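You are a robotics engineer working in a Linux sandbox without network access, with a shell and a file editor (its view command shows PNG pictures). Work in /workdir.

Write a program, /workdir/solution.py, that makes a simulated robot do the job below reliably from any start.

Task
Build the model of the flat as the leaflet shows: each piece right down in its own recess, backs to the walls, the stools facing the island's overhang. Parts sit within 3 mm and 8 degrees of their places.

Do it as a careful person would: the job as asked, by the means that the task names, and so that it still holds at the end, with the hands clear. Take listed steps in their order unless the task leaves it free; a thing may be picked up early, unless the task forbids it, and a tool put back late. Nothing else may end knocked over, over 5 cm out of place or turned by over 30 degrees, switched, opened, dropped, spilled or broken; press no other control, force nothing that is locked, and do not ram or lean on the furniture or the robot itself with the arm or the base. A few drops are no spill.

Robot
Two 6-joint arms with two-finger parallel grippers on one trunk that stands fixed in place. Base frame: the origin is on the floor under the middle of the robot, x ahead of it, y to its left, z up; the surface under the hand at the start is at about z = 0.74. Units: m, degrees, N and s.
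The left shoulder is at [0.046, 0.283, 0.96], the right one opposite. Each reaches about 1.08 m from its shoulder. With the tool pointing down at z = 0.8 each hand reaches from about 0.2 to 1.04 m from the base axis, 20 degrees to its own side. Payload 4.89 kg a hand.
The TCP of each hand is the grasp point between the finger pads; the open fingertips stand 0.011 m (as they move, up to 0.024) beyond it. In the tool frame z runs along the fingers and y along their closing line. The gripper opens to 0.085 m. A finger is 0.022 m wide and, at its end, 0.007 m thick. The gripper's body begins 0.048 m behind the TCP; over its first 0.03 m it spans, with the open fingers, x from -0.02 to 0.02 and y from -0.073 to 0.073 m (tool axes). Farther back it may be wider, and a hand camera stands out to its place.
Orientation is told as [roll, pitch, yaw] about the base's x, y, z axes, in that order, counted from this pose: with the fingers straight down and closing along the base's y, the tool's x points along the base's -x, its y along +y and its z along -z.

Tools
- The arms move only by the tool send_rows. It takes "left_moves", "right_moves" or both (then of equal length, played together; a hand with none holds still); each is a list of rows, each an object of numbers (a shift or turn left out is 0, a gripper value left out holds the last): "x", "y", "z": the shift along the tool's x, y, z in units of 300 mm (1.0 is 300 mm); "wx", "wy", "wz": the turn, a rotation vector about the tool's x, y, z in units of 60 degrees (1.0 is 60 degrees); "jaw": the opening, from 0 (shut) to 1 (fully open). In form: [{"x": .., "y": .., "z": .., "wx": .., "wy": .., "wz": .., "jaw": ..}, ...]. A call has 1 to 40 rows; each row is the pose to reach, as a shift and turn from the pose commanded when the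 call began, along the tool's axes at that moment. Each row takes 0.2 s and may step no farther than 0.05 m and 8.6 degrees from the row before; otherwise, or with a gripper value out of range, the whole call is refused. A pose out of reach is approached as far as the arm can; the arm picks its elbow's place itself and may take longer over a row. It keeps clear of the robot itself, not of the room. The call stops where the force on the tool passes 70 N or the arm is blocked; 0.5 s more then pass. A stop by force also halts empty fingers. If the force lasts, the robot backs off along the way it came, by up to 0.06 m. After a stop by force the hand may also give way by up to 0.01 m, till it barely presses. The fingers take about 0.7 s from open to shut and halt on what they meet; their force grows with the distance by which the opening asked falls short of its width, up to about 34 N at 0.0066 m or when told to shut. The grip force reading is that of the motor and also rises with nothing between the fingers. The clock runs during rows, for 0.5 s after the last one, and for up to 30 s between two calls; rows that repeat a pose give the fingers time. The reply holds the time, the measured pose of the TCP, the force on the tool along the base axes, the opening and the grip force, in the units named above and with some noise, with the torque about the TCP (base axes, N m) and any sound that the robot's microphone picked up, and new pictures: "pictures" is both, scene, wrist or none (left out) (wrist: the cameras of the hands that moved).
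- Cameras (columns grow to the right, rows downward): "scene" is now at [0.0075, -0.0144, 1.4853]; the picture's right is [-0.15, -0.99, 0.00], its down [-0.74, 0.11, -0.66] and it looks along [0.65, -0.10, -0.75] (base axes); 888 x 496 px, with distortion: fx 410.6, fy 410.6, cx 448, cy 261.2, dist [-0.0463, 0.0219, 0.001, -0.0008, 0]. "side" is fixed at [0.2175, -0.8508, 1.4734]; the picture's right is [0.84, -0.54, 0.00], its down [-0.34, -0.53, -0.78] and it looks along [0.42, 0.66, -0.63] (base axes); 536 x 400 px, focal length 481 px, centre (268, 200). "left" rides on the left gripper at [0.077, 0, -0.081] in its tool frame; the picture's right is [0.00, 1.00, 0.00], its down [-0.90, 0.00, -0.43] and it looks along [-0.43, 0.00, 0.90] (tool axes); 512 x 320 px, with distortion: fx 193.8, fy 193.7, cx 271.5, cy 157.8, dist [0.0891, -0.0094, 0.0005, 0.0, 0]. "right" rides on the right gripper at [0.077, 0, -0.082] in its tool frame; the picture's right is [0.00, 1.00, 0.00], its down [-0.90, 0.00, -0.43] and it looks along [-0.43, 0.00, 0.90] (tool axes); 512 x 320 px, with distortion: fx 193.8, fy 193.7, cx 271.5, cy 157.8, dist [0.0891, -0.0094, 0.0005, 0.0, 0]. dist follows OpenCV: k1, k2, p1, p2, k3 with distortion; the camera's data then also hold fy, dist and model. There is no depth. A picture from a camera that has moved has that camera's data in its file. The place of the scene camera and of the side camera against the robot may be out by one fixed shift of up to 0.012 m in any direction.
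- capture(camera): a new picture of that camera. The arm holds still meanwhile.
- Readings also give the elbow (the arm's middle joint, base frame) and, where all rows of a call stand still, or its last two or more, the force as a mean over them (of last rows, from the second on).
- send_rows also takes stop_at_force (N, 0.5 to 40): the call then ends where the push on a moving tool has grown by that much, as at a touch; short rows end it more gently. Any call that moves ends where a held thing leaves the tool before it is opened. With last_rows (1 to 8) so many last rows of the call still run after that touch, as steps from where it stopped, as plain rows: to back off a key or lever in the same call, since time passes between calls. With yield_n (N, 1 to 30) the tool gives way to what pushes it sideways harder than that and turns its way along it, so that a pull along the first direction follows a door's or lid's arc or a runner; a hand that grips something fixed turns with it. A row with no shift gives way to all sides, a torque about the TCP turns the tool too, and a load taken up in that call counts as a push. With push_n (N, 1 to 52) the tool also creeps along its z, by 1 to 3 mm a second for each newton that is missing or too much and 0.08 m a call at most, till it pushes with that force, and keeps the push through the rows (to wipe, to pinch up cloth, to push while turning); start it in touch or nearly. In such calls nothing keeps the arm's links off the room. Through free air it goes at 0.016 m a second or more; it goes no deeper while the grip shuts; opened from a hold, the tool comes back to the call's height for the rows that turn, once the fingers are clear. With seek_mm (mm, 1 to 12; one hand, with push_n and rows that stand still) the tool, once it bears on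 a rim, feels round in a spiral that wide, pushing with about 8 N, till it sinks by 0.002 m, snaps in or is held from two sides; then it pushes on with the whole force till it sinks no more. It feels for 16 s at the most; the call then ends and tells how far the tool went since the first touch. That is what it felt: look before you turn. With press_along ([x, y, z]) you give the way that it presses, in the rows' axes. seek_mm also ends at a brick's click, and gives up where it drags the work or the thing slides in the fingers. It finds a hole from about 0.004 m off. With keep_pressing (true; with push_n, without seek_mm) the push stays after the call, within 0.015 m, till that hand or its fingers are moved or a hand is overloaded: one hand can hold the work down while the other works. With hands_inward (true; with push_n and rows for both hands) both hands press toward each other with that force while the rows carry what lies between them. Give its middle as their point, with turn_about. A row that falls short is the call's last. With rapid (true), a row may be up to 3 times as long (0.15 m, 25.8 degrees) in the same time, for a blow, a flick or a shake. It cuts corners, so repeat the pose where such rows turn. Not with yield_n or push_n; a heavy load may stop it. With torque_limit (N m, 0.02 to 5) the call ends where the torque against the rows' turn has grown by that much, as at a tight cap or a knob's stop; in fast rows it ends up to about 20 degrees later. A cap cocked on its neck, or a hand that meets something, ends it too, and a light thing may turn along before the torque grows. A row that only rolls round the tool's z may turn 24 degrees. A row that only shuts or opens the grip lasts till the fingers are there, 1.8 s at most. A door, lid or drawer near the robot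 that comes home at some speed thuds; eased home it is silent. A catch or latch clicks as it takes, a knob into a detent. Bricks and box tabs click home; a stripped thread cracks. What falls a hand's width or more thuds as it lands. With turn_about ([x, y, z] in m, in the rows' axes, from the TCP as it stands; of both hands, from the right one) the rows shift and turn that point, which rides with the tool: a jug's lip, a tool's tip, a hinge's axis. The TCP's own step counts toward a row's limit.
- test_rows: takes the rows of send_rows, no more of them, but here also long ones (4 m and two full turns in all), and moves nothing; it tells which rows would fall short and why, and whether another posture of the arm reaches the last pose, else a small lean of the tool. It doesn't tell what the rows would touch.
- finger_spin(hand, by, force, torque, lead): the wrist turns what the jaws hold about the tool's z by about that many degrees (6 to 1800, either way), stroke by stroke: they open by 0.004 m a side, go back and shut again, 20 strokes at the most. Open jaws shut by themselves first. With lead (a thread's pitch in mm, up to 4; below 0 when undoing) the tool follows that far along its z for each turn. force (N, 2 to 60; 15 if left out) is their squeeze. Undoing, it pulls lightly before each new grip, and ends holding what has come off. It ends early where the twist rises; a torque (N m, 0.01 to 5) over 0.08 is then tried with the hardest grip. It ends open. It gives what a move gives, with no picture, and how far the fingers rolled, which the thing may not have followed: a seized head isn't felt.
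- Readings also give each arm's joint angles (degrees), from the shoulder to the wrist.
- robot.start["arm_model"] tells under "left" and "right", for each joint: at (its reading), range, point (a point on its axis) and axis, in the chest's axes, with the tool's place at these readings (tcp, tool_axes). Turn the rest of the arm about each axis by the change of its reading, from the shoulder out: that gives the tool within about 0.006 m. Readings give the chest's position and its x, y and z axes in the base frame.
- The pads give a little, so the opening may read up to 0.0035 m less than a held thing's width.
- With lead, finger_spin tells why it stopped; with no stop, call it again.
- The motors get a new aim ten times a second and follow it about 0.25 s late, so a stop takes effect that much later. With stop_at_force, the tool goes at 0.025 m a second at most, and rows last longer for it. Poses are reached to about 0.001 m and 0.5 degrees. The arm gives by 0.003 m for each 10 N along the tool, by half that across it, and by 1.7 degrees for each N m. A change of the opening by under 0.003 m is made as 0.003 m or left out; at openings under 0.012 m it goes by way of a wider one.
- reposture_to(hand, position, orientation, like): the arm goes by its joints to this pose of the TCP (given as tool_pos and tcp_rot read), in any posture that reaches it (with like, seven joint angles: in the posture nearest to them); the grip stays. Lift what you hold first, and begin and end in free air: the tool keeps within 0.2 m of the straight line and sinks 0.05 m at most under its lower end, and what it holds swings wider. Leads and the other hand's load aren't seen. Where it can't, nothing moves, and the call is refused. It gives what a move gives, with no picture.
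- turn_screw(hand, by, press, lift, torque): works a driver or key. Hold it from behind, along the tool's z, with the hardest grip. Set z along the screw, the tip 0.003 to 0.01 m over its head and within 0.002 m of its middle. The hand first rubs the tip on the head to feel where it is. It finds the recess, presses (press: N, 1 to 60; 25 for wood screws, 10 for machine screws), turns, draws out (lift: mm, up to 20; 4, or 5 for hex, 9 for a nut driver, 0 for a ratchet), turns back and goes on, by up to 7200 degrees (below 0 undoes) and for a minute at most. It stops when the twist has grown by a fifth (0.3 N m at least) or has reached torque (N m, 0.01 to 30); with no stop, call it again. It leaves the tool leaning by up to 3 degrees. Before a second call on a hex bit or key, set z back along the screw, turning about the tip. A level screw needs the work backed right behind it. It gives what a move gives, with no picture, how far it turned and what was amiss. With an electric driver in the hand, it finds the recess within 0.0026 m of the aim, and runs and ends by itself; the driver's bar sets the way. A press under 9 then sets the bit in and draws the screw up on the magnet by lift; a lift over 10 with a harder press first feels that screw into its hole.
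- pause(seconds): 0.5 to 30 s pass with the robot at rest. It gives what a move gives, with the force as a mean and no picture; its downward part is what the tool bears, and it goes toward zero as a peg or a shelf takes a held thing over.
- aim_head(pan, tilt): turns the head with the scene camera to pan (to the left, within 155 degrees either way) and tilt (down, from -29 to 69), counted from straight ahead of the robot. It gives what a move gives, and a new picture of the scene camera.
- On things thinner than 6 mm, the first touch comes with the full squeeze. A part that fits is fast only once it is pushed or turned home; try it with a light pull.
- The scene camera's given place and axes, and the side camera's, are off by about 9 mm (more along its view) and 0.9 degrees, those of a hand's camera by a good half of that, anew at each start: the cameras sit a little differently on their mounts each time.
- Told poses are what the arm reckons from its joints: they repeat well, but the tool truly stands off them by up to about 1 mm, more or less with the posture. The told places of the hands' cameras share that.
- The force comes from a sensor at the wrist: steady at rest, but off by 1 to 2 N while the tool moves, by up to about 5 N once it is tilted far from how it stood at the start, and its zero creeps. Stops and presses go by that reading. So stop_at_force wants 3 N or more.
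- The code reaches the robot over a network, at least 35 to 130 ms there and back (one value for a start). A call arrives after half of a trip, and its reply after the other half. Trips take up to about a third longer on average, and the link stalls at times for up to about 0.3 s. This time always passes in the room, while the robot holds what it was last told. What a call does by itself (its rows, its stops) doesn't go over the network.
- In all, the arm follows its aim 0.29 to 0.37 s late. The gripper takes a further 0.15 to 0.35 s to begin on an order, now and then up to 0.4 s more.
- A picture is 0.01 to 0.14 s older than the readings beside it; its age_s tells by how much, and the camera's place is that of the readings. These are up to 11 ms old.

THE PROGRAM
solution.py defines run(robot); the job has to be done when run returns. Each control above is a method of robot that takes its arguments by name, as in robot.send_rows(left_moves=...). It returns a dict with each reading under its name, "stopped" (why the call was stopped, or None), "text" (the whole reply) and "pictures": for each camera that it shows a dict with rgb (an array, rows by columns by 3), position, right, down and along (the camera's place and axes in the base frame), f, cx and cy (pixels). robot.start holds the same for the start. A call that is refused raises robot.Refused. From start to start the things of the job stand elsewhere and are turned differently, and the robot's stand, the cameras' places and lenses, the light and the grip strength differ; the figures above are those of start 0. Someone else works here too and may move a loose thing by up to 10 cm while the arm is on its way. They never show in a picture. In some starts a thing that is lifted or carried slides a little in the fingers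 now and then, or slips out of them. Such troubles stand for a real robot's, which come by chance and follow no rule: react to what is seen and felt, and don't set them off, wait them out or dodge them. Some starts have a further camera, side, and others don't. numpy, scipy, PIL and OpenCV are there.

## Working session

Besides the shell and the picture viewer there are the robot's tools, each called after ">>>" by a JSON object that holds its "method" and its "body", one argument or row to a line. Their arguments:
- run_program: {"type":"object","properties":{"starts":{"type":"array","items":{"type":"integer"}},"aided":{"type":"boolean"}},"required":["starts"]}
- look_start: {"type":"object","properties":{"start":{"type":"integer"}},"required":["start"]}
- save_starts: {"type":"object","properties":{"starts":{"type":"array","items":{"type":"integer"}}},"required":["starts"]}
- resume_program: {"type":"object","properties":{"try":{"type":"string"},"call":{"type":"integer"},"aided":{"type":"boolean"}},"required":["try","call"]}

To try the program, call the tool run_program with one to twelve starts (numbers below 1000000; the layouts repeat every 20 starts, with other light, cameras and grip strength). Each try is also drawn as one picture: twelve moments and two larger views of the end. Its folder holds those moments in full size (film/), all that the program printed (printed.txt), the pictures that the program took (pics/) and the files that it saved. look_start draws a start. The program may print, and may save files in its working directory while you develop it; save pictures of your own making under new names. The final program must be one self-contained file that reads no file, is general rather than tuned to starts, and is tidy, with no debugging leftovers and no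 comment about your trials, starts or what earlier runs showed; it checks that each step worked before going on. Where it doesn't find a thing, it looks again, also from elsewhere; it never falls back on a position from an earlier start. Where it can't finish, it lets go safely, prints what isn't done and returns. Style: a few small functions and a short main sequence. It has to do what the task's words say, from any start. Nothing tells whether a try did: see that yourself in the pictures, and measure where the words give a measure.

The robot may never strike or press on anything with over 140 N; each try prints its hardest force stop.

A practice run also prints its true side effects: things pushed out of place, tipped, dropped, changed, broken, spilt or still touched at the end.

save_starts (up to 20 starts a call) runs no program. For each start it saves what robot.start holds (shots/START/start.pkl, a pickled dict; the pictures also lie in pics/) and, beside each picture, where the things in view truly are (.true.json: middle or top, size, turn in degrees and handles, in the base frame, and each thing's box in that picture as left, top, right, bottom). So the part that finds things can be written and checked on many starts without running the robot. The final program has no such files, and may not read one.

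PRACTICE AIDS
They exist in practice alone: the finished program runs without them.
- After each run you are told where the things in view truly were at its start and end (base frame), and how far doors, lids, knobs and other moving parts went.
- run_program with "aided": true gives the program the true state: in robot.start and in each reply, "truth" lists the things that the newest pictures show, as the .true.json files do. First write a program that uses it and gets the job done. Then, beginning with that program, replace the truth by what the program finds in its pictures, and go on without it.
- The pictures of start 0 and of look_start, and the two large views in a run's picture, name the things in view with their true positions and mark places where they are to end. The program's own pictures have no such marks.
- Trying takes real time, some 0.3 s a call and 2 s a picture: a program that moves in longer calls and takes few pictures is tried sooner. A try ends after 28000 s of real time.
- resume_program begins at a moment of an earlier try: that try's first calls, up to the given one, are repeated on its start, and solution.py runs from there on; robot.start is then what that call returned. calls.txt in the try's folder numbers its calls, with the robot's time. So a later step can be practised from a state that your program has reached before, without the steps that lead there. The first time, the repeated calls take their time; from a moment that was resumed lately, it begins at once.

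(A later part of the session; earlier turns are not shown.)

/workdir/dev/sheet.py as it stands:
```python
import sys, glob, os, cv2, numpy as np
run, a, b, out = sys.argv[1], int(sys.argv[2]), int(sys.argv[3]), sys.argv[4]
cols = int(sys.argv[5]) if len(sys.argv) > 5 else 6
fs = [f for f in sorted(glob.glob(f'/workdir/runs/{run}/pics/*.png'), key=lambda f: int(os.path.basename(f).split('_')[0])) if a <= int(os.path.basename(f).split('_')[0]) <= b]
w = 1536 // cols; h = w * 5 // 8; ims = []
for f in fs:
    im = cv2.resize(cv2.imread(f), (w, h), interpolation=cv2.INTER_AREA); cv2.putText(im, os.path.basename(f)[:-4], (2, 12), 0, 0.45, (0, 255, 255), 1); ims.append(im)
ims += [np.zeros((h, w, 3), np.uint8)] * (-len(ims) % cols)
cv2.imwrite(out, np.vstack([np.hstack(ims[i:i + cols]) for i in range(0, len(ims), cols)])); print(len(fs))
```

>>> {"method": "run_program", "body": {
  "starts": [185,171,172,173,174,175,176,177,178]
}}

```text
start 185: the program ran to its end; ended at 1447 s after 671 calls; force stops 0; side effects: none; picture: runs/034_start185/film.png
truly, at the start (base frame, m): model base middle [0.624, -0.309, 0.751], turned -88.0 degrees; model hob unit middle [0.431, -0.435, 0.761], turned -37.0 degrees; model fridge unit middle [0.425, -0.644, 0.772], turned -54.0 degrees; model island middle [0.397, -0.315, 0.768], turned 119.0 degrees; model stool middle [0.475, -0.213, 0.762], turned 65.0 degrees; model stool middle [0.43, -0.137, 0.762], turned -11.0 degrees; model tv unit middle [0.452, 0.156, 0.761], turned 90.0 degrees; model sofa middle [0.463, 0.022, 0.758], turned 131.0 degrees; large model table middle [0.379, -0.028, 0.752], turned -60.0 degrees; small model table middle [0.466, -0.263, 0.754], turned 99.0 degrees; model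 balcony wall middle [0.686, 0.07, 0.792], turned -106.0 degrees; model window wall middle [0.581, -0.688, 0.792], turned -92.0 degrees; panelled model wall middle [0.734, 0.056, 0.792], turned -106.0 degrees; blue model wall middle [0.59, 0.097, 0.792], turned -106.0 degrees; marble model wall middle [0.531, -0.686, 0.792], turned -92.0 degrees; cream model wall middle [0.638, 0.083, 0.792], turned -106.0 degrees
truly, at the end (base frame, m): model base middle [0.624, -0.309, 0.751], turned -88.0 degrees; model hob unit middle [0.648, -0.496, 0.775], turned -178.0 degrees; model fridge unit middle [0.564, -0.438, 0.786], turned 92.0 degrees; model island middle [0.669, -0.405, 0.782], turned 2.0 degrees; model stool middle [0.645, -0.37, 0.776], turned 3.0 degrees; model stool middle [0.688, -0.369, 0.776], turned 2.0 degrees; model tv unit middle [0.692, -0.246, 0.775], turned -88.0 degrees; model sofa middle [0.558, -0.217, 0.772], turned 92.0 degrees; large model table middle [0.607, -0.238, 0.766], turned 2.0 degrees; small model table middle [0.603, -0.188, 0.768], turned -176.0 degrees; model balcony wall middle [0.615, -0.104, 0.794], turned -178.0 degrees; model window wall middle [0.633, -0.515, 0.794], turned 3.0 degrees; panelled model wall middle [0.705, -0.195, 0.794], turned -88.0 degrees; blue model wall middle [0.713, -0.38, 0.794], turned 93.0 degrees; marble model wall middle [0.717, -0.467, 0.794], turned -87.0 degrees; cream model wall middle [0.533, -0.193, 0.794], turned -88.0 degrees
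Setback with the sofa: it slipped out of the fingers.
Setback with the tv unit: it slipped out of the fingers.
All pieces sit in their recesses.

start 171: the program ran to its end; ended at 1182 s after 548 calls; force stops 0; side effects: none; picture: runs/034_start171/film.png
truly, at the start (base frame, m): model base middle [0.623, -0.292, 0.751], turned -91.0 degrees; model hob unit middle [0.421, -0.475, 0.761], turned -170.0 degrees; model fridge unit middle [0.469, -0.602, 0.772], turned -58.0 degrees; model island middle [0.455, -0.367, 0.768], turned -72.0 degrees; model stool middle [0.464, -0.199, 0.762], turned -55.0 degrees; model stool middle [0.464, -0.265, 0.762], turned 52.0 degrees; model tv unit middle [0.49, 0.0, 0.761], turned 106.0 degrees; model sofa middle [0.408, -0.106, 0.758], turned 43.0 degrees; large model table middle [0.787, -0.029, 0.752], turned -153.0 degrees; small model table middle [0.378, -0.284, 0.754], turned -148.0 degrees; model balcony wall middle [0.656, 0.089, 0.792], turned -90.0 degrees; model window wall middle [0.669, -0.682, 0.792], turned -127.0 degrees; panelled model wall middle [0.706, 0.089, 0.792], turned -90.0 degrees; blue model wall middle [0.556, 0.089, 0.792], turned -90.0 degrees; marble model wall middle [0.63, -0.652, 0.792], turned -127.0 degrees; cream model wall middle [0.606, 0.089, 0.792], turned -90.0 degrees
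truly, at the end (base frame, m): model base middle [0.622, -0.292, 0.751], turned -91.0 degrees; model hob unit middle [0.634, -0.479, 0.775], turned 179.0 degrees; model fridge unit middle [0.555, -0.418, 0.786], turned 89.0 degrees; model island middle [0.661, -0.39, 0.782], turned -1.0 degrees; model stool middle [0.639, -0.354, 0.776], turned 0.0 degrees; model stool middle [0.683, -0.354, 0.776], turned -1.0 degrees; model tv unit middle [0.693, -0.232, 0.775], turned -91.0 degrees; model sofa middle [0.561, -0.196, 0.772], turned 89.0 degrees; large model table middle [0.609, -0.22, 0.766], turned -90.0 degrees; small model table middle [0.608, -0.17, 0.768], turned -91.0 degrees; model balcony wall middle [0.624, -0.086, 0.794], turned 179.0 degrees; model window wall middle [0.619, -0.498, 0.794], turned 179.0 degrees; panelled model wall middle [0.709, -0.183, 0.794], turned -91.0 degrees; blue model wall middle [0.707, -0.368, 0.794], turned 89.0 degrees; marble model wall middle [0.706, -0.455, 0.794], turned 90.0 degrees; cream model wall middle [0.537, -0.17, 0.794], turned -91.0 degrees
All pieces sit in their recesses.

start 172: the program ran to its end; ended at 1296 s after 596 calls; force stops 0; side effects: none; picture: runs/034_start172/film.png
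truly, at the start (base frame, m): model base middle [0.565, -0.159, 0.751], turned -89.0 degrees; model hob unit middle [0.45, -0.48, 0.761], turned 123.0 degrees; model fridge unit middle [0.329, -0.417, 0.772], turned -75.0 degrees; model island middle [0.356, -0.093, 0.768], turned -115.0 degrees; model stool middle [0.372, -0.18, 0.762], turned 170.0 degrees; model stool middle [0.416, 0.023, 0.762], turned 16.0 degrees; model tv unit middle [0.414, 0.351, 0.761], turned 57.0 degrees; model sofa middle [0.402, 0.208, 0.758], turned 93.0 degrees; large model table middle [0.325, -0.231, 0.752], turned 120.0 degrees; small model table middle [0.412, 0.066, 0.754], turned 171.0 degrees; model balcony wall middle [0.708, 0.211, 0.792], turned -97.0 degrees; model window wall middle [0.59, -0.544, 0.792], turned -91.0 degrees; panelled model wall middle [0.757, 0.205, 0.792], turned -97.0 degrees; blue model wall middle [0.608, 0.223, 0.792], turned -97.0 degrees; marble model wall middle [0.54, -0.543, 0.792], turned -91.0 degrees; cream model wall middle [0.658, 0.217, 0.792], turned -97.0 degrees
truly, at the end (base frame, m): model base middle [0.565, -0.159, 0.751], turned -89.0 degrees; model hob unit middle [0.584, -0.346, 0.775], turned -179.0 degrees; model fridge unit middle [0.502, -0.286, 0.786], turned 91.0 degrees; model island middle [0.608, -0.256, 0.782], turned 1.0 degrees; model stool middle [0.628, -0.219, 0.776], turned 1.0 degrees; model stool middle [0.584, -0.22, 0.776], turned 1.0 degrees; model tv unit middle [0.634, -0.097, 0.775], turned -89.0 degrees; model sofa middle [0.5, -0.065, 0.772], turned 91.0 degrees; large model table middle [0.55, -0.088, 0.766], turned -179.0 degrees; small model table middle [0.546, -0.038, 0.768], turned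 93.0 degrees; model balcony wall middle [0.561, 0.046, 0.794], turned -179.0 degrees; model window wall middle [0.57, -0.366, 0.794], turned 1.0 degrees; panelled model wall middle [0.648, -0.046, 0.794], turned 91.0 degrees; blue model wall middle [0.653, -0.233, 0.794], turned -88.0 degrees; marble model wall middle [0.656, -0.319, 0.794], turned -89.0 degrees; cream model wall middle [0.476, -0.041, 0.794], turned -89.0 degrees
Setback with the island: it is no longer where it was.
All pieces sit in their recesses.

start 173: the program ran to its end; ended at 1190 s after 559 calls; force stops 0; side effects: none; picture: runs/034_start173/film.png
truly, at the start (base frame, m): model base middle [0.563, -0.089, 0.751], turned -90.0 degrees; model hob unit middle [0.342, -0.242, 0.761], turned 109.0 degrees; model fridge unit middle [0.424, -0.443, 0.772], turned -92.0 degrees; model island middle [0.363, -0.083, 0.768], turned 99.0 degrees; model stool middle [0.421, -0.143, 0.762], turned -118.0 degrees; model stool middle [0.416, -0.039, 0.762], turned -73.0 degrees; model tv unit middle [0.455, 0.333, 0.761], turned 31.0 degrees; model sofa middle [0.338, 0.31, 0.758], turned -53.0 degrees; large model table middle [0.396, 0.167, 0.752], turned -174.0 degrees; small model table middle [0.388, 0.006, 0.754], turned -87.0 degrees; model balcony wall middle [0.65, 0.291, 0.792], turned -86.0 degrees; model window wall middle [0.623, -0.434, 0.792], turned -80.0 degrees; panelled model wall middle [0.7, 0.294, 0.792], turned -86.0 degrees; blue model wall middle [0.55, 0.284, 0.792], turned -86.0 degrees; marble model wall middle [0.573, -0.443, 0.792], turned -80.0 degrees; cream model wall middle [0.6, 0.287, 0.792], turned -86.0 degrees
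truly, at the end (base frame, m): model base middle [0.563, -0.089, 0.751], turned -90.0 degrees; model hob unit middle [0.579, -0.276, 0.775], turned -180.0 degrees; model fridge unit middle [0.498, -0.216, 0.786], turned 90.0 degrees; model island middle [0.604, -0.187, 0.782], turned 0.0 degrees; model stool middle [0.581, -0.151, 0.776], turned 0.0 degrees; model stool middle [0.625, -0.15, 0.776], turned 0.0 degrees; model tv unit middle [0.633, -0.028, 0.775], turned -90.0 degrees; model sofa middle [0.501, 0.007, 0.772], turned 90.0 degrees; large model table middle [0.548, -0.017, 0.766], turned 90.0 degrees; small model table middle [0.547, 0.033, 0.768], turned 179.0 degrees; model balcony wall middle [0.562, 0.117, 0.794], turned 1.0 degrees; model window wall middle [0.564, -0.295, 0.794], turned 1.0 degrees; panelled model wall middle [0.648, 0.023, 0.794], turned -90.0 degrees; blue model wall middle [0.649, -0.164, 0.794], turned -90.0 degrees; marble model wall middle [0.65, -0.251, 0.794], turned 91.0 degrees; cream model wall middle [0.477, 0.032, 0.794], turned -90.0 degrees
All pieces sit in their recesses.

start 174: the program ran to its end; ended at 1216 s after 562 calls; force stops 0; side effects: none; picture: runs/034_start174/film.png
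truly, at the start (base frame, m): model base middle [0.572, -0.146, 0.751], turned -91.0 degrees; model hob unit middle [0.399, -0.29, 0.761], turned -70.0 degrees; model fridge unit middle [0.393, -0.412, 0.772], turned 175.0 degrees; model island middle [0.383, -0.173, 0.768], turned -12.0 degrees; model stool middle [0.395, -0.094, 0.762], turned 121.0 degrees; model stool middle [0.325, -0.078, 0.762], turned 27.0 degrees; model tv unit middle [0.417, 0.374, 0.761], turned -170.0 degrees; model sofa middle [0.382, 0.192, 0.758], turned 29.0 degrees; large model table middle [0.395, -0.02, 0.752], turned 33.0 degrees; small model table middle [0.406, 0.263, 0.754], turned -174.0 degrees; model balcony wall middle [0.647, 0.231, 0.792], turned -102.0 degrees; model window wall middle [0.571, -0.509, 0.792], turned -83.0 degrees; panelled model wall middle [0.696, 0.22, 0.792], turned -102.0 degrees; blue model wall middle [0.549, 0.252, 0.792], turned -102.0 degrees; marble model wall middle [0.521, -0.515, 0.792], turned -83.0 degrees; cream model wall middle [0.598, 0.241, 0.792], turned -102.0 degrees
truly, at the end (base frame, m): model base middle [0.572, -0.145, 0.751], turned -91.0 degrees; model hob unit middle [0.584, -0.332, 0.775], turned 179.0 degrees; model fridge unit middle [0.505, -0.27, 0.786], turned 89.0 degrees; model island middle [0.611, -0.244, 0.782], turned -1.0 degrees; model stool middle [0.633, -0.208, 0.776], turned -1.0 degrees; model stool middle [0.589, -0.207, 0.776], turned -1.0 degrees; model tv unit middle [0.643, -0.086, 0.775], turned -90.0 degrees; model sofa middle [0.511, -0.049, 0.772], turned 89.0 degrees; large model table middle [0.559, -0.073, 0.766], turned 0.0 degrees; small model table middle [0.558, -0.023, 0.768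], turned 89.0 degrees; model balcony wall middle [0.574, 0.061, 0.794], turned 179.0 degrees; model window wall middle [0.569, -0.351, 0.794], turned -1.0 degrees; panelled model wall middle [0.66, -0.035, 0.794], turned 89.0 degrees; blue model wall middle [0.657, -0.222, 0.794], turned -91.0 degrees; marble model wall middle [0.656, -0.308, 0.794], turned -90.0 degrees; cream model wall middle [0.488, -0.024, 0.794], turned -91.0 degrees
All pieces sit in their recesses.

start 175: the program ran to its end; ended at 1188 s after 550 calls; force stops 0; side effects: none; picture: runs/034_start175/film.png
truly, at the start (base frame, m): model base middle [0.663, -0.199, 0.751], turned -86.0 degrees; model hob unit middle [0.459, -0.402, 0.761], turned -171.0 degrees; model fridge unit middle [0.53, -0.571, 0.772], turned -131.0 degrees; model island middle [0.454, -0.301, 0.768], turned -64.0 degrees; model stool middle [0.515, -0.228, 0.762], turned 12.0 degrees; model stool middle [0.492, -0.113, 0.762], turned -33.0 degrees; model tv unit middle [0.448, 0.073, 0.761], turned 92.0 degrees; model sofa middle [0.509, 0.235, 0.758], turned -109.0 degrees; large model table middle [0.52, 0.106, 0.752], turned -1.0 degrees; small model table middle [0.442, -0.112, 0.754], turned 168.0 degrees; model balcony wall middle [0.728, 0.178, 0.792], turned -104.0 degrees; model window wall middle [0.715, -0.557, 0.792], turned -114.0 degrees; panelled model wall middle [0.776, 0.166, 0.792], turned -104.0 degrees; blue model wall middle [0.63, 0.202, 0.792], turned -104.0 degrees; marble model wall middle [0.669, -0.537, 0.792], turned -114.0 degrees; cream model wall middle [0.679, 0.19, 0.792], turned -104.0 degrees
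truly, at the end (base frame, m): model base middle [0.662, -0.199, 0.751], turned -86.0 degrees; model hob unit middle [0.689, -0.384, 0.775], turned -176.0 degrees; model fridge unit middle [0.604, -0.328, 0.786], turned 93.0 degrees; model island middle [0.709, -0.294, 0.782], turned 4.0 degrees; model stool middle [0.684, -0.259, 0.776], turned 4.0 degrees; model stool middle [0.728, -0.256, 0.776], turned 4.0 degrees; model tv unit middle [0.729, -0.134, 0.775], turned -86.0 degrees; model sofa middle [0.594, -0.106, 0.772], turned 94.0 degrees; large model table middle [0.645, -0.128, 0.766], turned 94.0 degrees; small model table middle [0.639, -0.078, 0.768], turned -85.0 degrees; model balcony wall middle [0.649, 0.007, 0.794], turned -177.0 degrees; model window wall middle [0.675, -0.405, 0.794], turned -176.0 degrees; panelled model wall middle [0.741, -0.083, 0.794], turned -87.0 degrees; blue model wall middle [0.753, -0.268, 0.794], turned 94.0 degrees; marble model wall middle [0.759, -0.354, 0.794], turned 94.0 degrees; cream model wall middle [0.569, -0.084, 0.794], turned -86.0 degrees
All pieces sit in their recesses.

start 176: the program ran to its end; ended at 1232 s after 555 calls; force stops 0; side effects: none; picture: runs/034_start176/film.png
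truly, at the start (base frame, m): model base middle [0.551, -0.093, 0.751], turned -93.0 degrees; model hob unit middle [0.349, -0.447, 0.761], turned 63.0 degrees; model fridge unit middle [0.709, -0.389, 0.772], turned -141.0 degrees; model island middle [0.301, -0.112, 0.768], turned -48.0 degrees; model stool middle [0.387, -0.069, 0.762], turned 62.0 degrees; model stool middle [0.391, 0.048, 0.762], turned -140.0 degrees; model tv unit middle [0.362, 0.312, 0.761], turned 172.0 degrees; model sofa middle [0.402, 0.416, 0.758], turned -88.0 degrees; large model table middle [0.343, 0.238, 0.752], turned -156.0 degrees; small model table middle [0.406, 0.207, 0.754], turned -61.0 degrees; model balcony wall middle [0.574, 0.284, 0.792], turned -96.0 degrees; model window wall middle [0.539, -0.465, 0.792], turned -89.0 degrees; panelled model wall middle [0.624, 0.279, 0.792], turned -96.0 degrees; blue model wall middle [0.474, 0.295, 0.792], turned -96.0 degrees; marble model wall middle [0.489, -0.465, 0.792], turned -89.0 degrees; cream model wall middle [0.524, 0.289, 0.792], turned -96.0 degrees
truly, at the end (base frame, m): model base middle [0.55, -0.092, 0.751], turned -93.0 degrees; model hob unit middle [0.554, -0.28, 0.775], turned 177.0 degrees; model fridge unit middle [0.477, -0.214, 0.786], turned 87.0 degrees; model island middle [0.585, -0.192, 0.782], turned -3.0 degrees; model stool middle [0.564, -0.155, 0.776], turned -3.0 degrees; model stool middle [0.608, -0.157, 0.776], turned -3.0 degrees; model tv unit middle [0.624, -0.037, 0.775], turned -93.0 degrees; model sofa middle [0.493, 0.008, 0.772], turned 87.0 degrees; large model table middle [0.54, -0.019, 0.766], turned 89.0 degrees; small model table middle [0.541, 0.031, 0.768], turned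 176.0 degrees; model balcony wall middle [0.561, 0.113, 0.794], turned 177.0 degrees; model window wall middle [0.538, -0.298, 0.794], turned -3.0 degrees; panelled model wall middle [0.642, 0.014, 0.794], turned 87.0 degrees; blue model wall middle [0.632, -0.172, 0.794], turned -93.0 degrees; marble model wall middle [0.627, -0.259, 0.794], turned 87.0 degrees; cream model wall middle [0.471, 0.033, 0.794], turned -94.0 degrees
All pieces sit in their recesses.

start 177: the program ran to its end; ended at 1633 s after 727 calls; force stops 0; side effects: none; picture: runs/034_start177/film.png
truly, at the start (base frame, m): model base middle [0.695, -0.09, 0.751], turned -89.0 degrees; model hob unit middle [0.456, -0.478, 0.761], turned 91.0 degrees; model fridge unit middle [0.502, -0.231, 0.772], turned 137.0 degrees; model island middle [0.479, -0.123, 0.768], turned -8.0 degrees; model stool middle [0.437, -0.061, 0.762], turned 81.0 degrees; model stool middle [0.541, 0.082, 0.762], turned -8.0 degrees; model tv unit middle [0.524, 0.322, 0.761], turned -96.0 degrees; model sofa middle [0.532, 0.18, 0.758], turned 126.0 degrees; large model table middle [0.496, 0.033, 0.752], turned 11.0 degrees; small model table middle [0.447, 0.299, 0.754], turned -177.0 degrees; model balcony wall middle [0.762, 0.272, 0.792], turned -103.0 degrees; model window wall middle [0.601, -0.448, 0.792], turned -68.0 degrees; panelled model wall middle [0.811, 0.261, 0.792], turned -103.0 degrees; blue model wall middle [0.665, 0.293, 0.792], turned -103.0 degrees; marble model wall middle [0.555, -0.467, 0.792], turned -68.0 degrees; cream model wall middle [0.714, 0.282, 0.792], turned -103.0 degrees
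truly, at the end (base frame, m): model base middle [0.695, -0.09, 0.751], turned -89.0 degrees; model hob unit middle [0.713, -0.277, 0.775], turned -179.0 degrees; model fridge unit middle [0.631, -0.217, 0.786], turned 91.0 degrees; model island middle [0.737, -0.187, 0.782], turned 1.0 degrees; model stool middle [0.757, -0.15, 0.776], turned 1.0 degrees; model stool middle [0.713, -0.151, 0.776], turned 1.0 degrees; model tv unit middle [0.764, -0.029, 0.775], turned -89.0 degrees; model sofa middle [0.631, 0.004, 0.772], turned 91.0 degrees; large model table middle [0.68, -0.019, 0.766], turned 91.0 degrees; small model table middle [0.677, 0.031, 0.768], turned -178.0 degrees; model balcony wall middle [0.69, 0.116, 0.794], turned -179.0 degrees; model window wall middle [0.698, -0.296, 0.794], turned 1.0 degrees; panelled model wall middle [0.779, 0.023, 0.794], turned 91.0 degrees; blue model wall middle [0.783, -0.164, 0.794], turned -89.0 degrees; marble model wall middle [0.784, -0.251, 0.794], turned 91.0 degrees; cream model wall middle [0.606, 0.03, 0.794], turned 91.0 degrees
Setback with the large table: it is no longer where it was.
All pieces sit in their recesses.

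start 178: the program ran to its end; ended at 1194 s after 557 calls; force stops 0; side effects: none; picture: runs/034_start178/film.png
truly, at the start (base frame, m): model base middle [0.618, -0.141, 0.751], turned -91.0 degrees; model hob unit middle [0.445, -0.468, 0.761], turned -176.0 degrees; model fridge unit middle [0.498, -0.615, 0.772], turned -95.0 degrees; model island middle [0.414, -0.163, 0.768], turned 12.0 degrees; model stool middle [0.482, -0.146, 0.762], turned -56.0 degrees; model stool middle [0.435, 0.009, 0.762], turned 70.0 degrees; model tv unit middle [0.444, 0.065, 0.761], turned -17.0 degrees; model sofa middle [0.502, 0.141, 0.758], turned -10.0 degrees; large model table middle [0.496, 0.364, 0.752], turned -43.0 degrees; small model table middle [0.465, -0.22, 0.754], turned -57.0 degrees; model balcony wall middle [0.708, 0.206, 0.792], turned -91.0 degrees; model window wall middle [0.749, -0.498, 0.792], turned -121.0 degrees; panelled model wall middle [0.758, 0.206, 0.792], turned -91.0 degrees; blue model wall middle [0.608, 0.207, 0.792], turned -91.0 degrees; marble model wall middle [0.706, -0.472, 0.792], turned -121.0 degrees; cream model wall middle [0.658, 0.207, 0.792], turned -91.0 degrees
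truly, at the end (base frame, m): model base middle [0.618, -0.141, 0.751], turned -91.0 degrees; model hob unit middle [0.63, -0.329, 0.775], turned 179.0 degrees; model fridge unit middle [0.55, -0.267, 0.786], turned 89.0 degrees; model island middle [0.657, -0.239, 0.782], turned -1.0 degrees; model stool middle [0.679, -0.203, 0.776], turned -1.0 degrees; model stool middle [0.634, -0.203, 0.776], turned -1.0 degrees; model tv unit middle [0.689, -0.081, 0.775], turned -91.0 degrees; model sofa middle [0.557, -0.045, 0.772], turned 89.0 degrees; large model table middle [0.605, -0.068, 0.766], turned 179.0 degrees; small model table middle [0.604, -0.019, 0.768], turned 0.0 degrees; model balcony wall middle [0.62, 0.065, 0.794], turned 180.0 degrees; model window wall middle [0.615, -0.347, 0.794], turned 179.0 degrees; panelled model wall middle [0.706, -0.031, 0.794], turned -91.0 degrees; blue model wall middle [0.703, -0.218, 0.794], turned -91.0 degrees; marble model wall middle [0.702, -0.304, 0.794], turned 89.0 degrees; cream model wall middle [0.534, -0.019, 0.794], turned -91.0 degrees
All pieces sit in their recesses.
```

```bash
cd /workdir; python dev/endcheck.py <<EOF
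185 624 -309 751 -88;648 -496 775 -178;564 -438 786 92;669 -405 782 2;645 -370 776 3;688 -369 776 2;692 -246 775 -88;558 -217 772 92;607 -238 766 2;603 -188 768 -176;615 -104 794 -178;633 -515 794 3;705 -195 794 -88;713 -380 794 93;717 -467 794 -87;533 -193 794 -88
171 622 -292 751 -91;634 -479 775 179;555 -418 786 89;661 -390 782 -1;639 -354 776 0;683 -354 776 -1;693 -232 775 -91;561 -196 772 89;609 -220 766 -90;608 -170 768 -91;624 -86 794 179;619 -498 794 179;709 -183 794 -91;707 -368 794 89;706 -455 794 90;537 -170 794 -91
172 565 -159 751 -89;584 -346 775 -179;502 -286 786 91;608 -256 782 1;628 -219 776 1;584 -220 776 1;634 -97 775 -89;500 -65 772 91;550 -88 766 -179;546 -38 768 93;561 46 794 -179;570 -366 794 1;648 -46 794 91;653 -233 794 -88;656 -319 794 -89;476 -41 794 -89
173 563 -89 751 -90;579 -276 775 -180;498 -216 786 90;604 -187 782 0;581 -151 776 0;625 -150 776 0;633 -28 775 -90;501 7 772 90;548 -17 766 90;547 33 768 179;562 117 794 1;564 -295 794 1;648 23 794 -90;649 -164 794 -90;650 -251 794 91;477 32 794 -90
174 572 -145 751 -91;584 -332 775 179;505 -270 786 89;611 -244 782 -1;633 -208 776 -1;589 -207 776 -1;643 -86 775 -90;511 -49 772 89;559 -73 766 0;558 -23 768 89;574 61 794 179;569 -351 794 -1;660 -35 794 89;657 -222 794 -91;656 -308 794 -90;488 -24 794 -91
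175 662 -199 751 -86;689 -384 775 -176;604 -328 786 93;709 -294 782 4;684 -259 776 4;728 -256 776 4;729 -134 775 -86;594 -106 772 94;645 -128 766 94;639 -78 768 -85;649 7 794 -177;675 -405 794 -176;741 -83 794 -87;753 -268 794 94;759 -354 794 94;569 -84 794 -86
176 550 -92 751 -93;554 -280 775 177;477 -214 786 87;585 -192 782 -3;564 -155 776 -3;608 -157 776 -3;624 -37 775 -93;493 8 772 87;540 -19 766 89;541 31 768 176;561 113 794 177;538 -298 794 -3;642 14 794 87;632 -172 794 -93;627 -259 794 87;471 33 794 -94
177 695 -90 751 -89;713 -277 775 -179;631 -217 786 91;737 -187 782 1;757 -150 776 1;713 -151 776 1;764 -29 775 -89;631 4 772 91;680 -19 766 91;677 31 768 -178;690 116 794 -179;698 -296 794 1;779 23 794 91;783 -164 794 -89;784 -251 794 91;606 30 794 91
178 618 -141 751 -91;630 -329 775 179;550 -267 786 89;657 -239 782 -1;679 -203 776 -1;634 -203 776 -1;689 -81 775 -91;557 -45 772 89;605 -68 766 179;604 -19 768 0;620 65 794 180;615 -347 794 179;706 -31 794 -91;703 -218 794 -91;702 -304 794 89;534 -19 794 -91
EOF
```

```text
185 worst xy 1.2 mm (sofa) z 0 mm yaw 2 deg
171 worst xy 1.0 mm (panelled) z 0 mm yaw 1 deg
172 worst xy 1.4 mm (balcony) z 0 mm yaw 2 deg
173 worst xy 0.8 mm (cream) z 0 mm yaw 1 deg
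174 worst xy 1.2 mm (cream) z 0 mm yaw 1 deg
175 worst xy 1.6 mm (marble) z 0 mm yaw 1 deg
176 worst xy 1.1 mm (tv) z 0 mm yaw 2 deg
177 worst xy 1.4 mm (stool) z 0 mm yaw 1 deg
178 worst xy 1.2 mm (stool) z 0 mm yaw 1 deg
```

>>> {"method": "run_program", "body": {
  "starts": [179,180,181]
}}

```text
start 179: the program ran to its end; ended at 1189 s after 551 calls; force stops 0; side effects: none; picture: runs/035_start179/film.png
truly, at the start (base frame, m): model base middle [0.56, -0.145, 0.751], turned -87.0 degrees; model hob unit middle [0.345, -0.552, 0.761], turned -81.0 degrees; model fridge unit middle [0.355, -0.388, 0.772], turned -97.0 degrees; model island middle [0.38, -0.242, 0.768], turned -37.0 degrees; model stool middle [0.341, -0.064, 0.762], turned 145.0 degrees; model stool middle [0.349, 0.059, 0.762], turned 46.0 degrees; model tv unit middle [0.354, 0.249, 0.761], turned 140.0 degrees; model sofa middle [0.469, 0.15, 0.758], turned 14.0 degrees; large model table middle [0.397, -0.039, 0.752], turned 4.0 degrees; small model table middle [0.329, -0.152, 0.754], turned -97.0 degrees; model balcony wall middle [0.684, 0.23, 0.792], turned -92.0 degrees; model window wall middle [0.684, -0.513, 0.792], turned -81.0 degrees; panelled model wall middle [0.734, 0.228, 0.792], turned -92.0 degrees; blue model wall middle [0.584, 0.234, 0.792], turned -92.0 degrees; marble model wall middle [0.634, -0.521, 0.792], turned -81.0 degrees; cream model wall middle [0.634, 0.232, 0.792], turned -92.0 degrees
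truly, at the end (base frame, m): model base middle [0.559, -0.145, 0.751], turned -87.0 degrees; model hob unit middle [0.585, -0.331, 0.775], turned -177.0 degrees; model fridge unit middle [0.501, -0.274, 0.786], turned 93.0 degrees; model island middle [0.605, -0.24, 0.782], turned 3.0 degrees; model stool middle [0.624, -0.203, 0.776], turned 4.0 degrees; model stool middle [0.58, -0.206, 0.776], turned 3.0 degrees; model tv unit middle [0.626, -0.081, 0.775], turned -87.0 degrees; model sofa middle [0.492, -0.053, 0.772], turned 93.0 degrees; large model table middle [0.542, -0.073, 0.766], turned -87.0 degrees; small model table middle [0.537, -0.024, 0.768], turned -177.0 degrees; model balcony wall middle [0.547, 0.061, 0.794], turned -176.0 degrees; model window wall middle [0.571, -0.35, 0.794], turned 3.0 degrees; panelled model wall middle [0.639, -0.029, 0.794], turned -87.0 degrees; blue model wall middle [0.65, -0.215, 0.794], turned -86.0 degrees; marble model wall middle [0.655, -0.302, 0.794], turned -87.0 degrees; cream model wall middle [0.467, -0.029, 0.794], turned -87.0 degrees
All pieces sit in their recesses.

start 180: the program ran to its end; ended at 1261 s after 573 calls; force stops 0; side effects: none; picture: runs/035_start180/film.png
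truly, at the start (base frame, m): model base middle [0.665, -0.151, 0.751], turned -87.0 degrees; model hob unit middle [0.433, -0.194, 0.761], turned -102.0 degrees; model fridge unit middle [0.503, -0.416, 0.772], turned 103.0 degrees; model island middle [0.502, -0.19, 0.768], turned -89.0 degrees; model stool middle [0.494, -0.108, 0.762], turned 66.0 degrees; model stool middle [0.435, 0.032, 0.762], turned 142.0 degrees; model tv unit middle [0.467, 0.14, 0.761], turned -79.0 degrees; model sofa middle [0.533, 0.196, 0.758], turned 79.0 degrees; large model table middle [0.437, -0.053, 0.752], turned 134.0 degrees; small model table middle [0.518, -0.034, 0.754], turned -132.0 degrees; model balcony wall middle [0.749, 0.221, 0.792], turned -108.0 degrees; model window wall middle [0.752, -0.534, 0.792], turned -67.0 degrees; panelled model wall middle [0.797, 0.205, 0.792], turned -108.0 degrees; blue model wall middle [0.654, 0.252, 0.792], turned -108.0 degrees; marble model wall middle [0.706, -0.553, 0.792], turned -67.0 degrees; cream model wall middle [0.702, 0.236, 0.792], turned -108.0 degrees
truly, at the end (base frame, m): model base middle [0.665, -0.151, 0.751], turned -87.0 degrees; model hob unit middle [0.688, -0.338, 0.775], turned -177.0 degrees; model fridge unit middle [0.604, -0.28, 0.786], turned 93.0 degrees; model island middle [0.71, -0.247, 0.782], turned 3.0 degrees; model stool middle [0.729, -0.21, 0.776], turned 3.0 degrees; model stool middle [0.686, -0.212, 0.776], turned 2.0 degrees; model tv unit middle [0.733, -0.089, 0.775], turned -87.0 degrees; model sofa middle [0.598, -0.059, 0.772], turned 93.0 degrees; large model table middle [0.648, -0.08, 0.766], turned -176.0 degrees; small model table middle [0.644, -0.03, 0.768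], turned -86.0 degrees; model balcony wall middle [0.655, 0.055, 0.794], turned -177.0 degrees; model window wall middle [0.674, -0.356, 0.794], turned 3.0 degrees; panelled model wall middle [0.746, -0.036, 0.794], turned 93.0 degrees; blue model wall middle [0.754, -0.223, 0.794], turned -87.0 degrees; marble model wall middle [0.759, -0.309, 0.794], turned -87.0 degrees; cream model wall middle [0.573, -0.035, 0.794], turned -87.0 degrees
All pieces sit in their recesses.

start 181: the program ran to its end; ended at 1613 s after 729 calls; force stops 0; side effects: none; picture: runs/035_start181/film.png
truly, at the start (base frame, m): model base middle [0.68, -0.103, 0.751], turned -91.0 degrees; model hob unit middle [0.583, -0.419, 0.761], turned 163.0 degrees; model fridge unit middle [0.606, -0.55, 0.772], turned -40.0 degrees; model island middle [0.455, -0.199, 0.768], turned -83.0 degrees; model stool middle [0.442, -0.102, 0.762], turned 54.0 degrees; model stool middle [0.429, 0.077, 0.762], turned 160.0 degrees; model tv unit middle [0.515, 0.349, 0.761], turned 140.0 degrees; model sofa middle [0.483, 0.037, 0.758], turned -92.0 degrees; large model table middle [0.828, 0.221, 0.752], turned -164.0 degrees; small model table middle [0.524, -0.126, 0.754], turned 2.0 degrees; model balcony wall middle [0.69, 0.255, 0.792], turned -90.0 degrees; model window wall middle [0.808, -0.464, 0.792], turned -83.0 degrees; panelled model wall middle [0.74, 0.255, 0.792], turned -90.0 degrees; blue model wall middle [0.59, 0.255, 0.792], turned -90.0 degrees; marble model wall middle [0.758, -0.47, 0.792], turned -83.0 degrees; cream model wall middle [0.64, 0.255, 0.792], turned -90.0 degrees
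truly, at the end (base frame, m): model base middle [0.68, -0.103, 0.751], turned -91.0 degrees; model hob unit middle [0.692, -0.291, 0.775], turned 179.0 degrees; model fridge unit middle [0.613, -0.228, 0.786], turned 89.0 degrees; model island middle [0.72, -0.202, 0.782], turned -1.0 degrees; model stool middle [0.697, -0.166, 0.776], turned -1.0 degrees; model stool middle [0.742, -0.166, 0.776], turned -2.0 degrees; model tv unit middle [0.752, -0.045, 0.775], turned -91.0 degrees; model sofa middle [0.619, -0.006, 0.772], turned 89.0 degrees; large model table middle [0.668, -0.031, 0.766], turned 89.0 degrees; small model table middle [0.666, 0.019, 0.768], turned 90.0 degrees; model balcony wall middle [0.684, 0.103, 0.794], turned -1.0 degrees; model window wall middle [0.677, -0.309, 0.794], turned -1.0 degrees; panelled model wall middle [0.768, 0.007, 0.794], turned -91.0 degrees; blue model wall middle [0.765, -0.18, 0.794], turned -91.0 degrees; marble model wall middle [0.764, -0.267, 0.794], turned 89.0 degrees; cream model wall middle [0.596, 0.018, 0.794], turned -91.0 degrees
Setback with the tv unit: it slipped out of the fingers.
Setback with the tv unit: it is not to be found.
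All pieces sit in their recesses.
```

```bash
cd /workdir; python dev/endcheck.py <<EOF
179 559 -145 751 -87;585 -331 775 -177;501 -274 786 93;605 -240 782 3;624 -203 776 4;580 -206 776 3;626 -81 775 -87;492 -53 772 93;542 -73 766 -87;537 -24 768 -177;547 61 794 -176;571 -350 794 3;639 -29 794 -87;650 -215 794 -86;655 -302 794 -87;467 -29 794 -87
180 665 -151 751 -87;688 -338 775 -177;604 -280 786 93;710 -247 782 3;729 -210 776 3;686 -212 776 2;733 -89 775 -87;598 -59 772 93;648 -80 766 -176;644 -30 768 -86;655 55 794 -177;674 -356 794 3;746 -36 794 93;754 -223 794 -87;759 -309 794 -87;573 -35 794 -87
181 680 -103 751 -91;692 -291 775 179;613 -228 786 89;720 -202 782 -1;697 -166 776 -1;742 -166 776 -2;752 -45 775 -91;619 -6 772 89;668 -31 766 89;666 19 768 90;684 103 794 -1;677 -309 794 -1;768 7 794 -91;765 -180 794 -91;764 -267 794 89;596 18 794 -91
EOF
python dev/ends.py view/e034.png <<EOF
034_start185 624 -309 -88
034_start171 622 -292 -91
034_start172 565 -159 -89
034_start173 563 -89 -90
034_start174 572 -145 -91
034_start175 662 -199 -86
034_start176 550 -92 -93
034_start177 695 -90 -89
034_start178 618 -141 -91
035_start179 559 -145 -87
035_start180 665 -151 -87
035_start181 680 -103 -91
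EOF
python dev/sheet.py 035_start181 235 440 view/s181.png 8
cmp solution.py final_v5.py && cmp solution.py runs/035_start181/solution.py && echo "file on disk is the one that ran"; grep Setback runs/03[45]_*/printed.txt; grep -n "#" solution.py | grep -v "# ----"
```

```text
179 worst xy 1.5 mm (large) z 0 mm yaw 1 deg
180 worst xy 1.4 mm (tv) z 0 mm yaw 1 deg
181 worst xy 1.4 mm (tv) z 0 mm yaw 1 deg
68
file on disk is the one that ran
runs/034_start172/printed.txt:Setback with the island: it is no longer where it was.
runs/034_start177/printed.txt:Setback with the large table: it is no longer where it was.
runs/034_start185/printed.txt:Setback with the sofa: it slipped out of the fingers.
runs/034_start185/printed.txt:Setback with the tv unit: it slipped out of the fingers.
runs/035_start181/printed.txt:Setback with the tv unit: it slipped out of the fingers.
runs/035_start181/printed.txt:Setback with the tv unit: it is not to be found.
188:# Colours against the table's, in logarithms: red over green, blue over green and brightness; then how far the first two vary and shade lowers the third.
209:# A piece's origin is under its middle, x runs along it and its front faces -y.
229:        shape.edges = shape.edges[shape.edges[:, 2] != 80]  # the rim round the cap is too thin to measure by
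233:# The leaflet's steps in order: each piece with the middle of its recess on the base and its turn there.
239:# Ways to take a piece from above: the turn of the hand against the piece and the height of the fingertips over its foot.
474:    a[(a < 0) & (rgb[..., :1] > 247)] = 0  # overexposed red may truly be redder
475:    b[(b < 0) & (np.array(list(COLOURS)) == "oak")] /= 4  # the racks turn yellower in the shade, but never as grey as a wall
681:            agree = 0.0  # those are another wall's edges
1502:                arm.sag += 0.4 * SIZE[arm.piece.kind][0]  # it may have swung in the fingers
1547:        except (Trouble, ValueError, cv2.error) as trouble:  # a fit that finds no edges at all raises the latter two
```

View /workdir/view/e034.png

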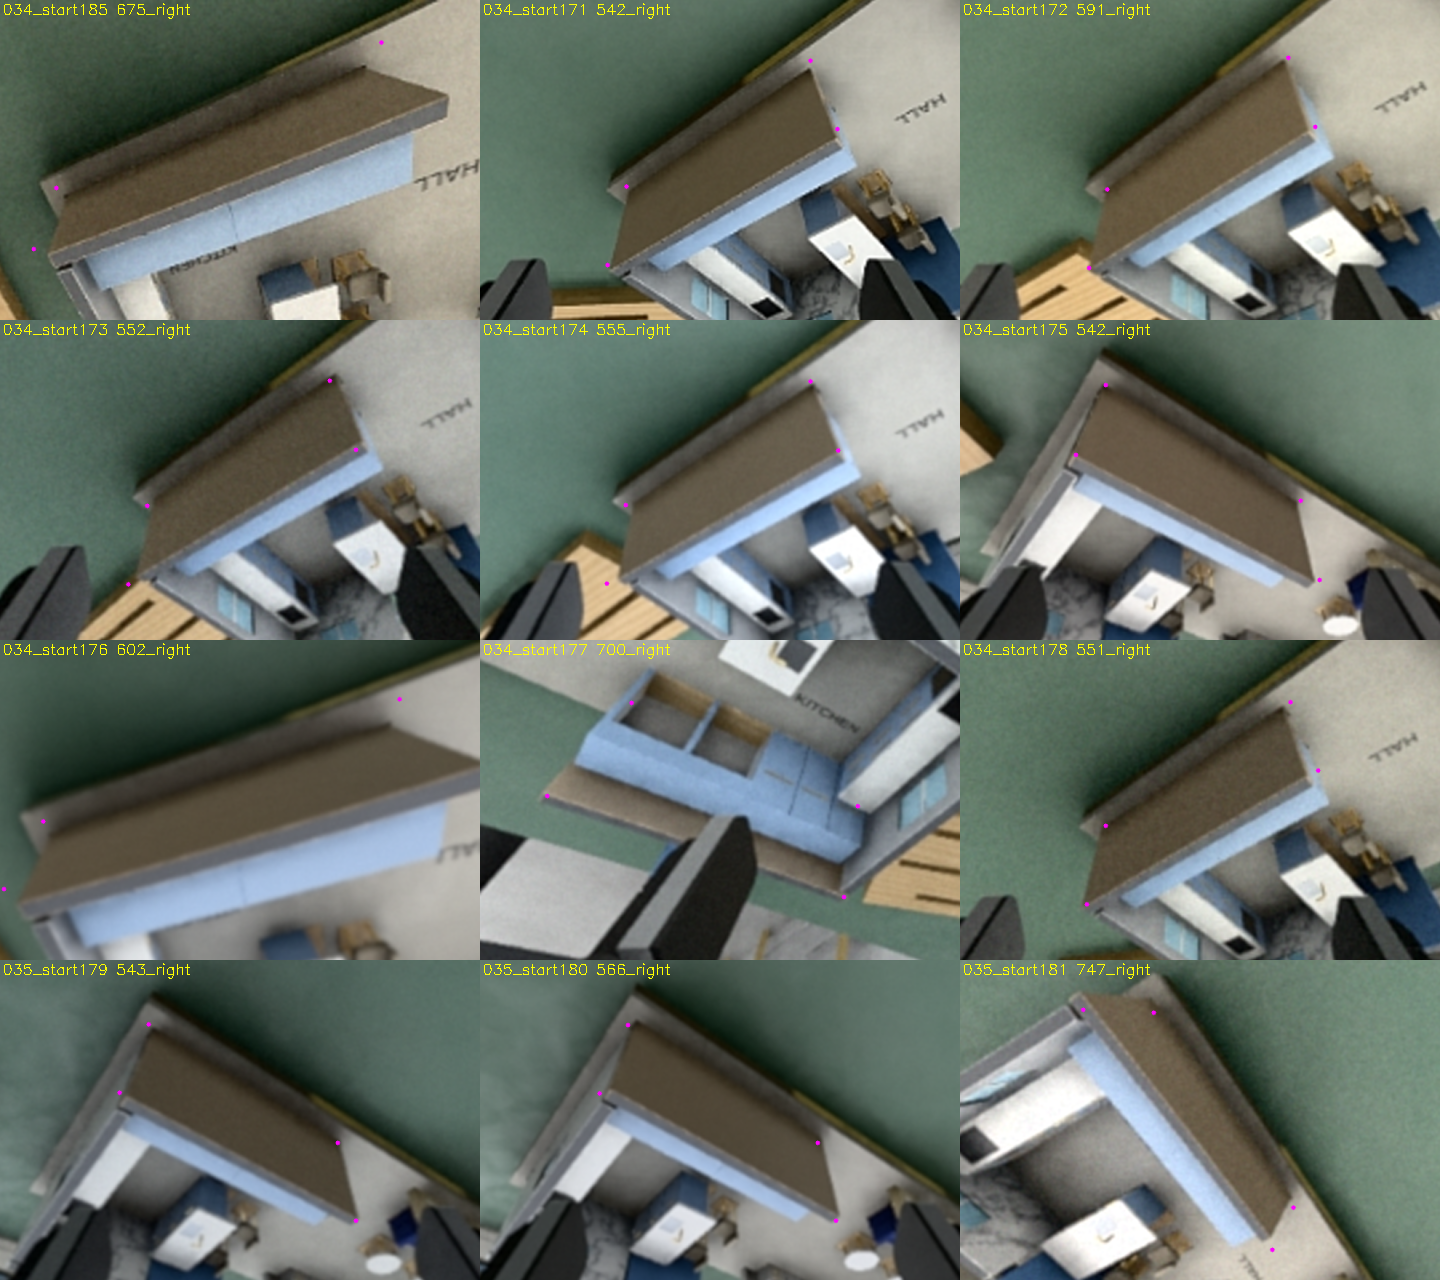

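View /workdir/view/s181.png

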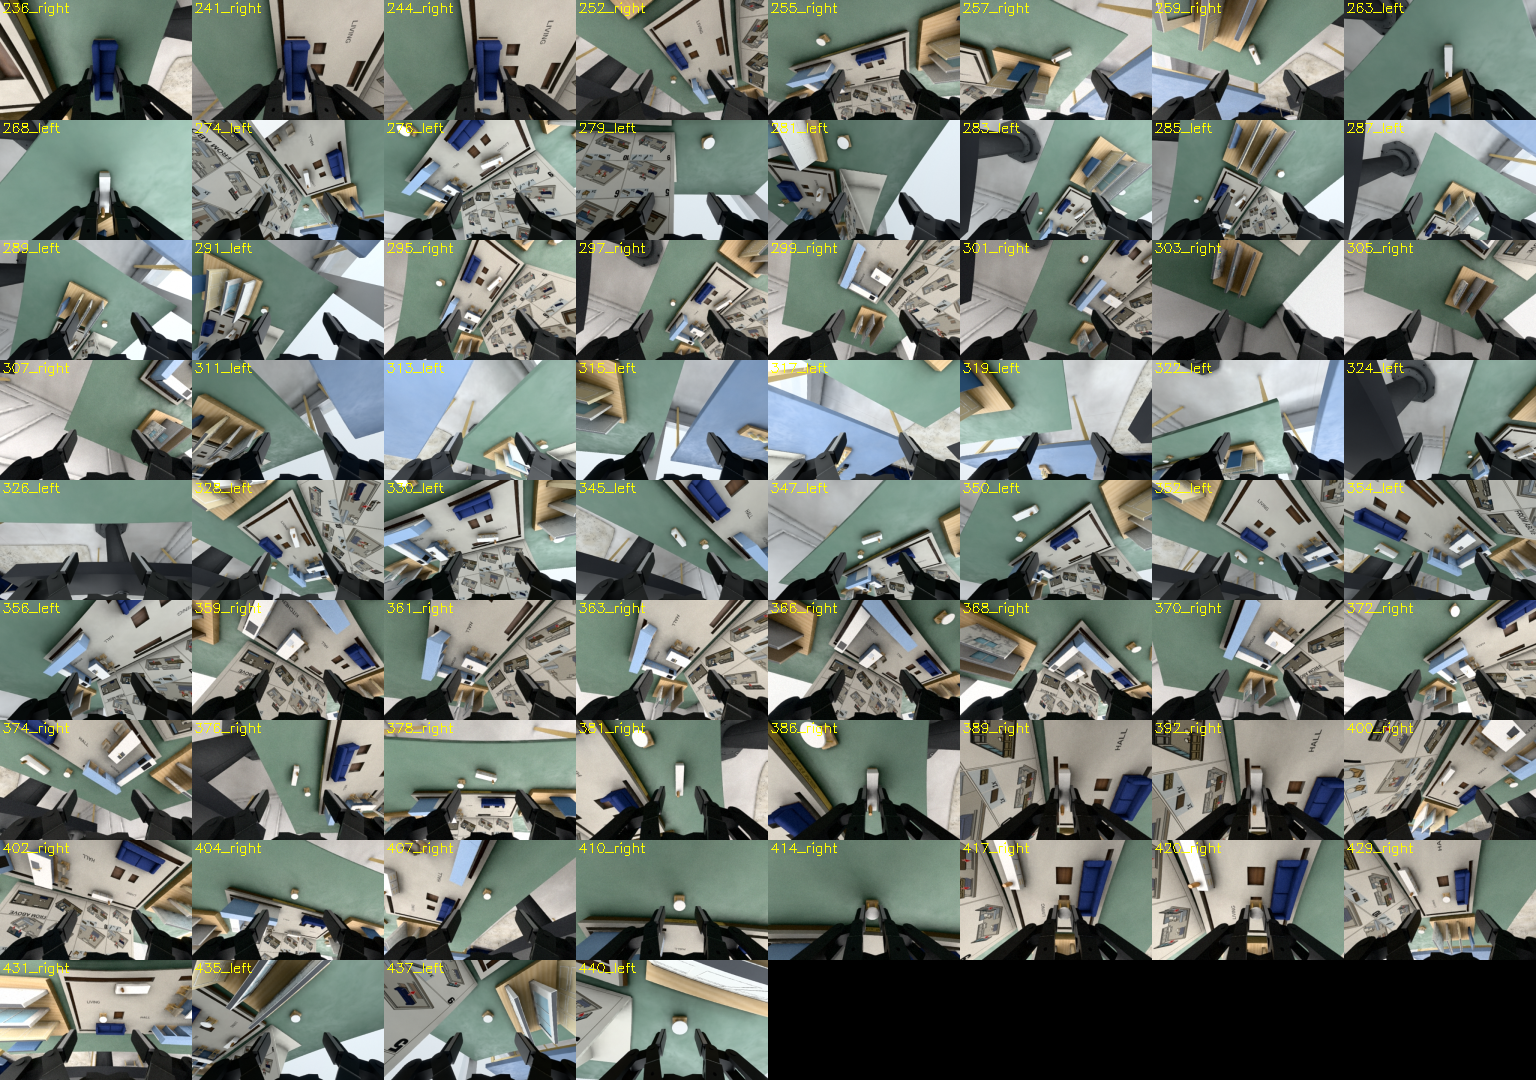

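```bash
cd /workdir; python dev/sheet.py 034_start177 290 760 view/s177.png 12
```

```text
145
```

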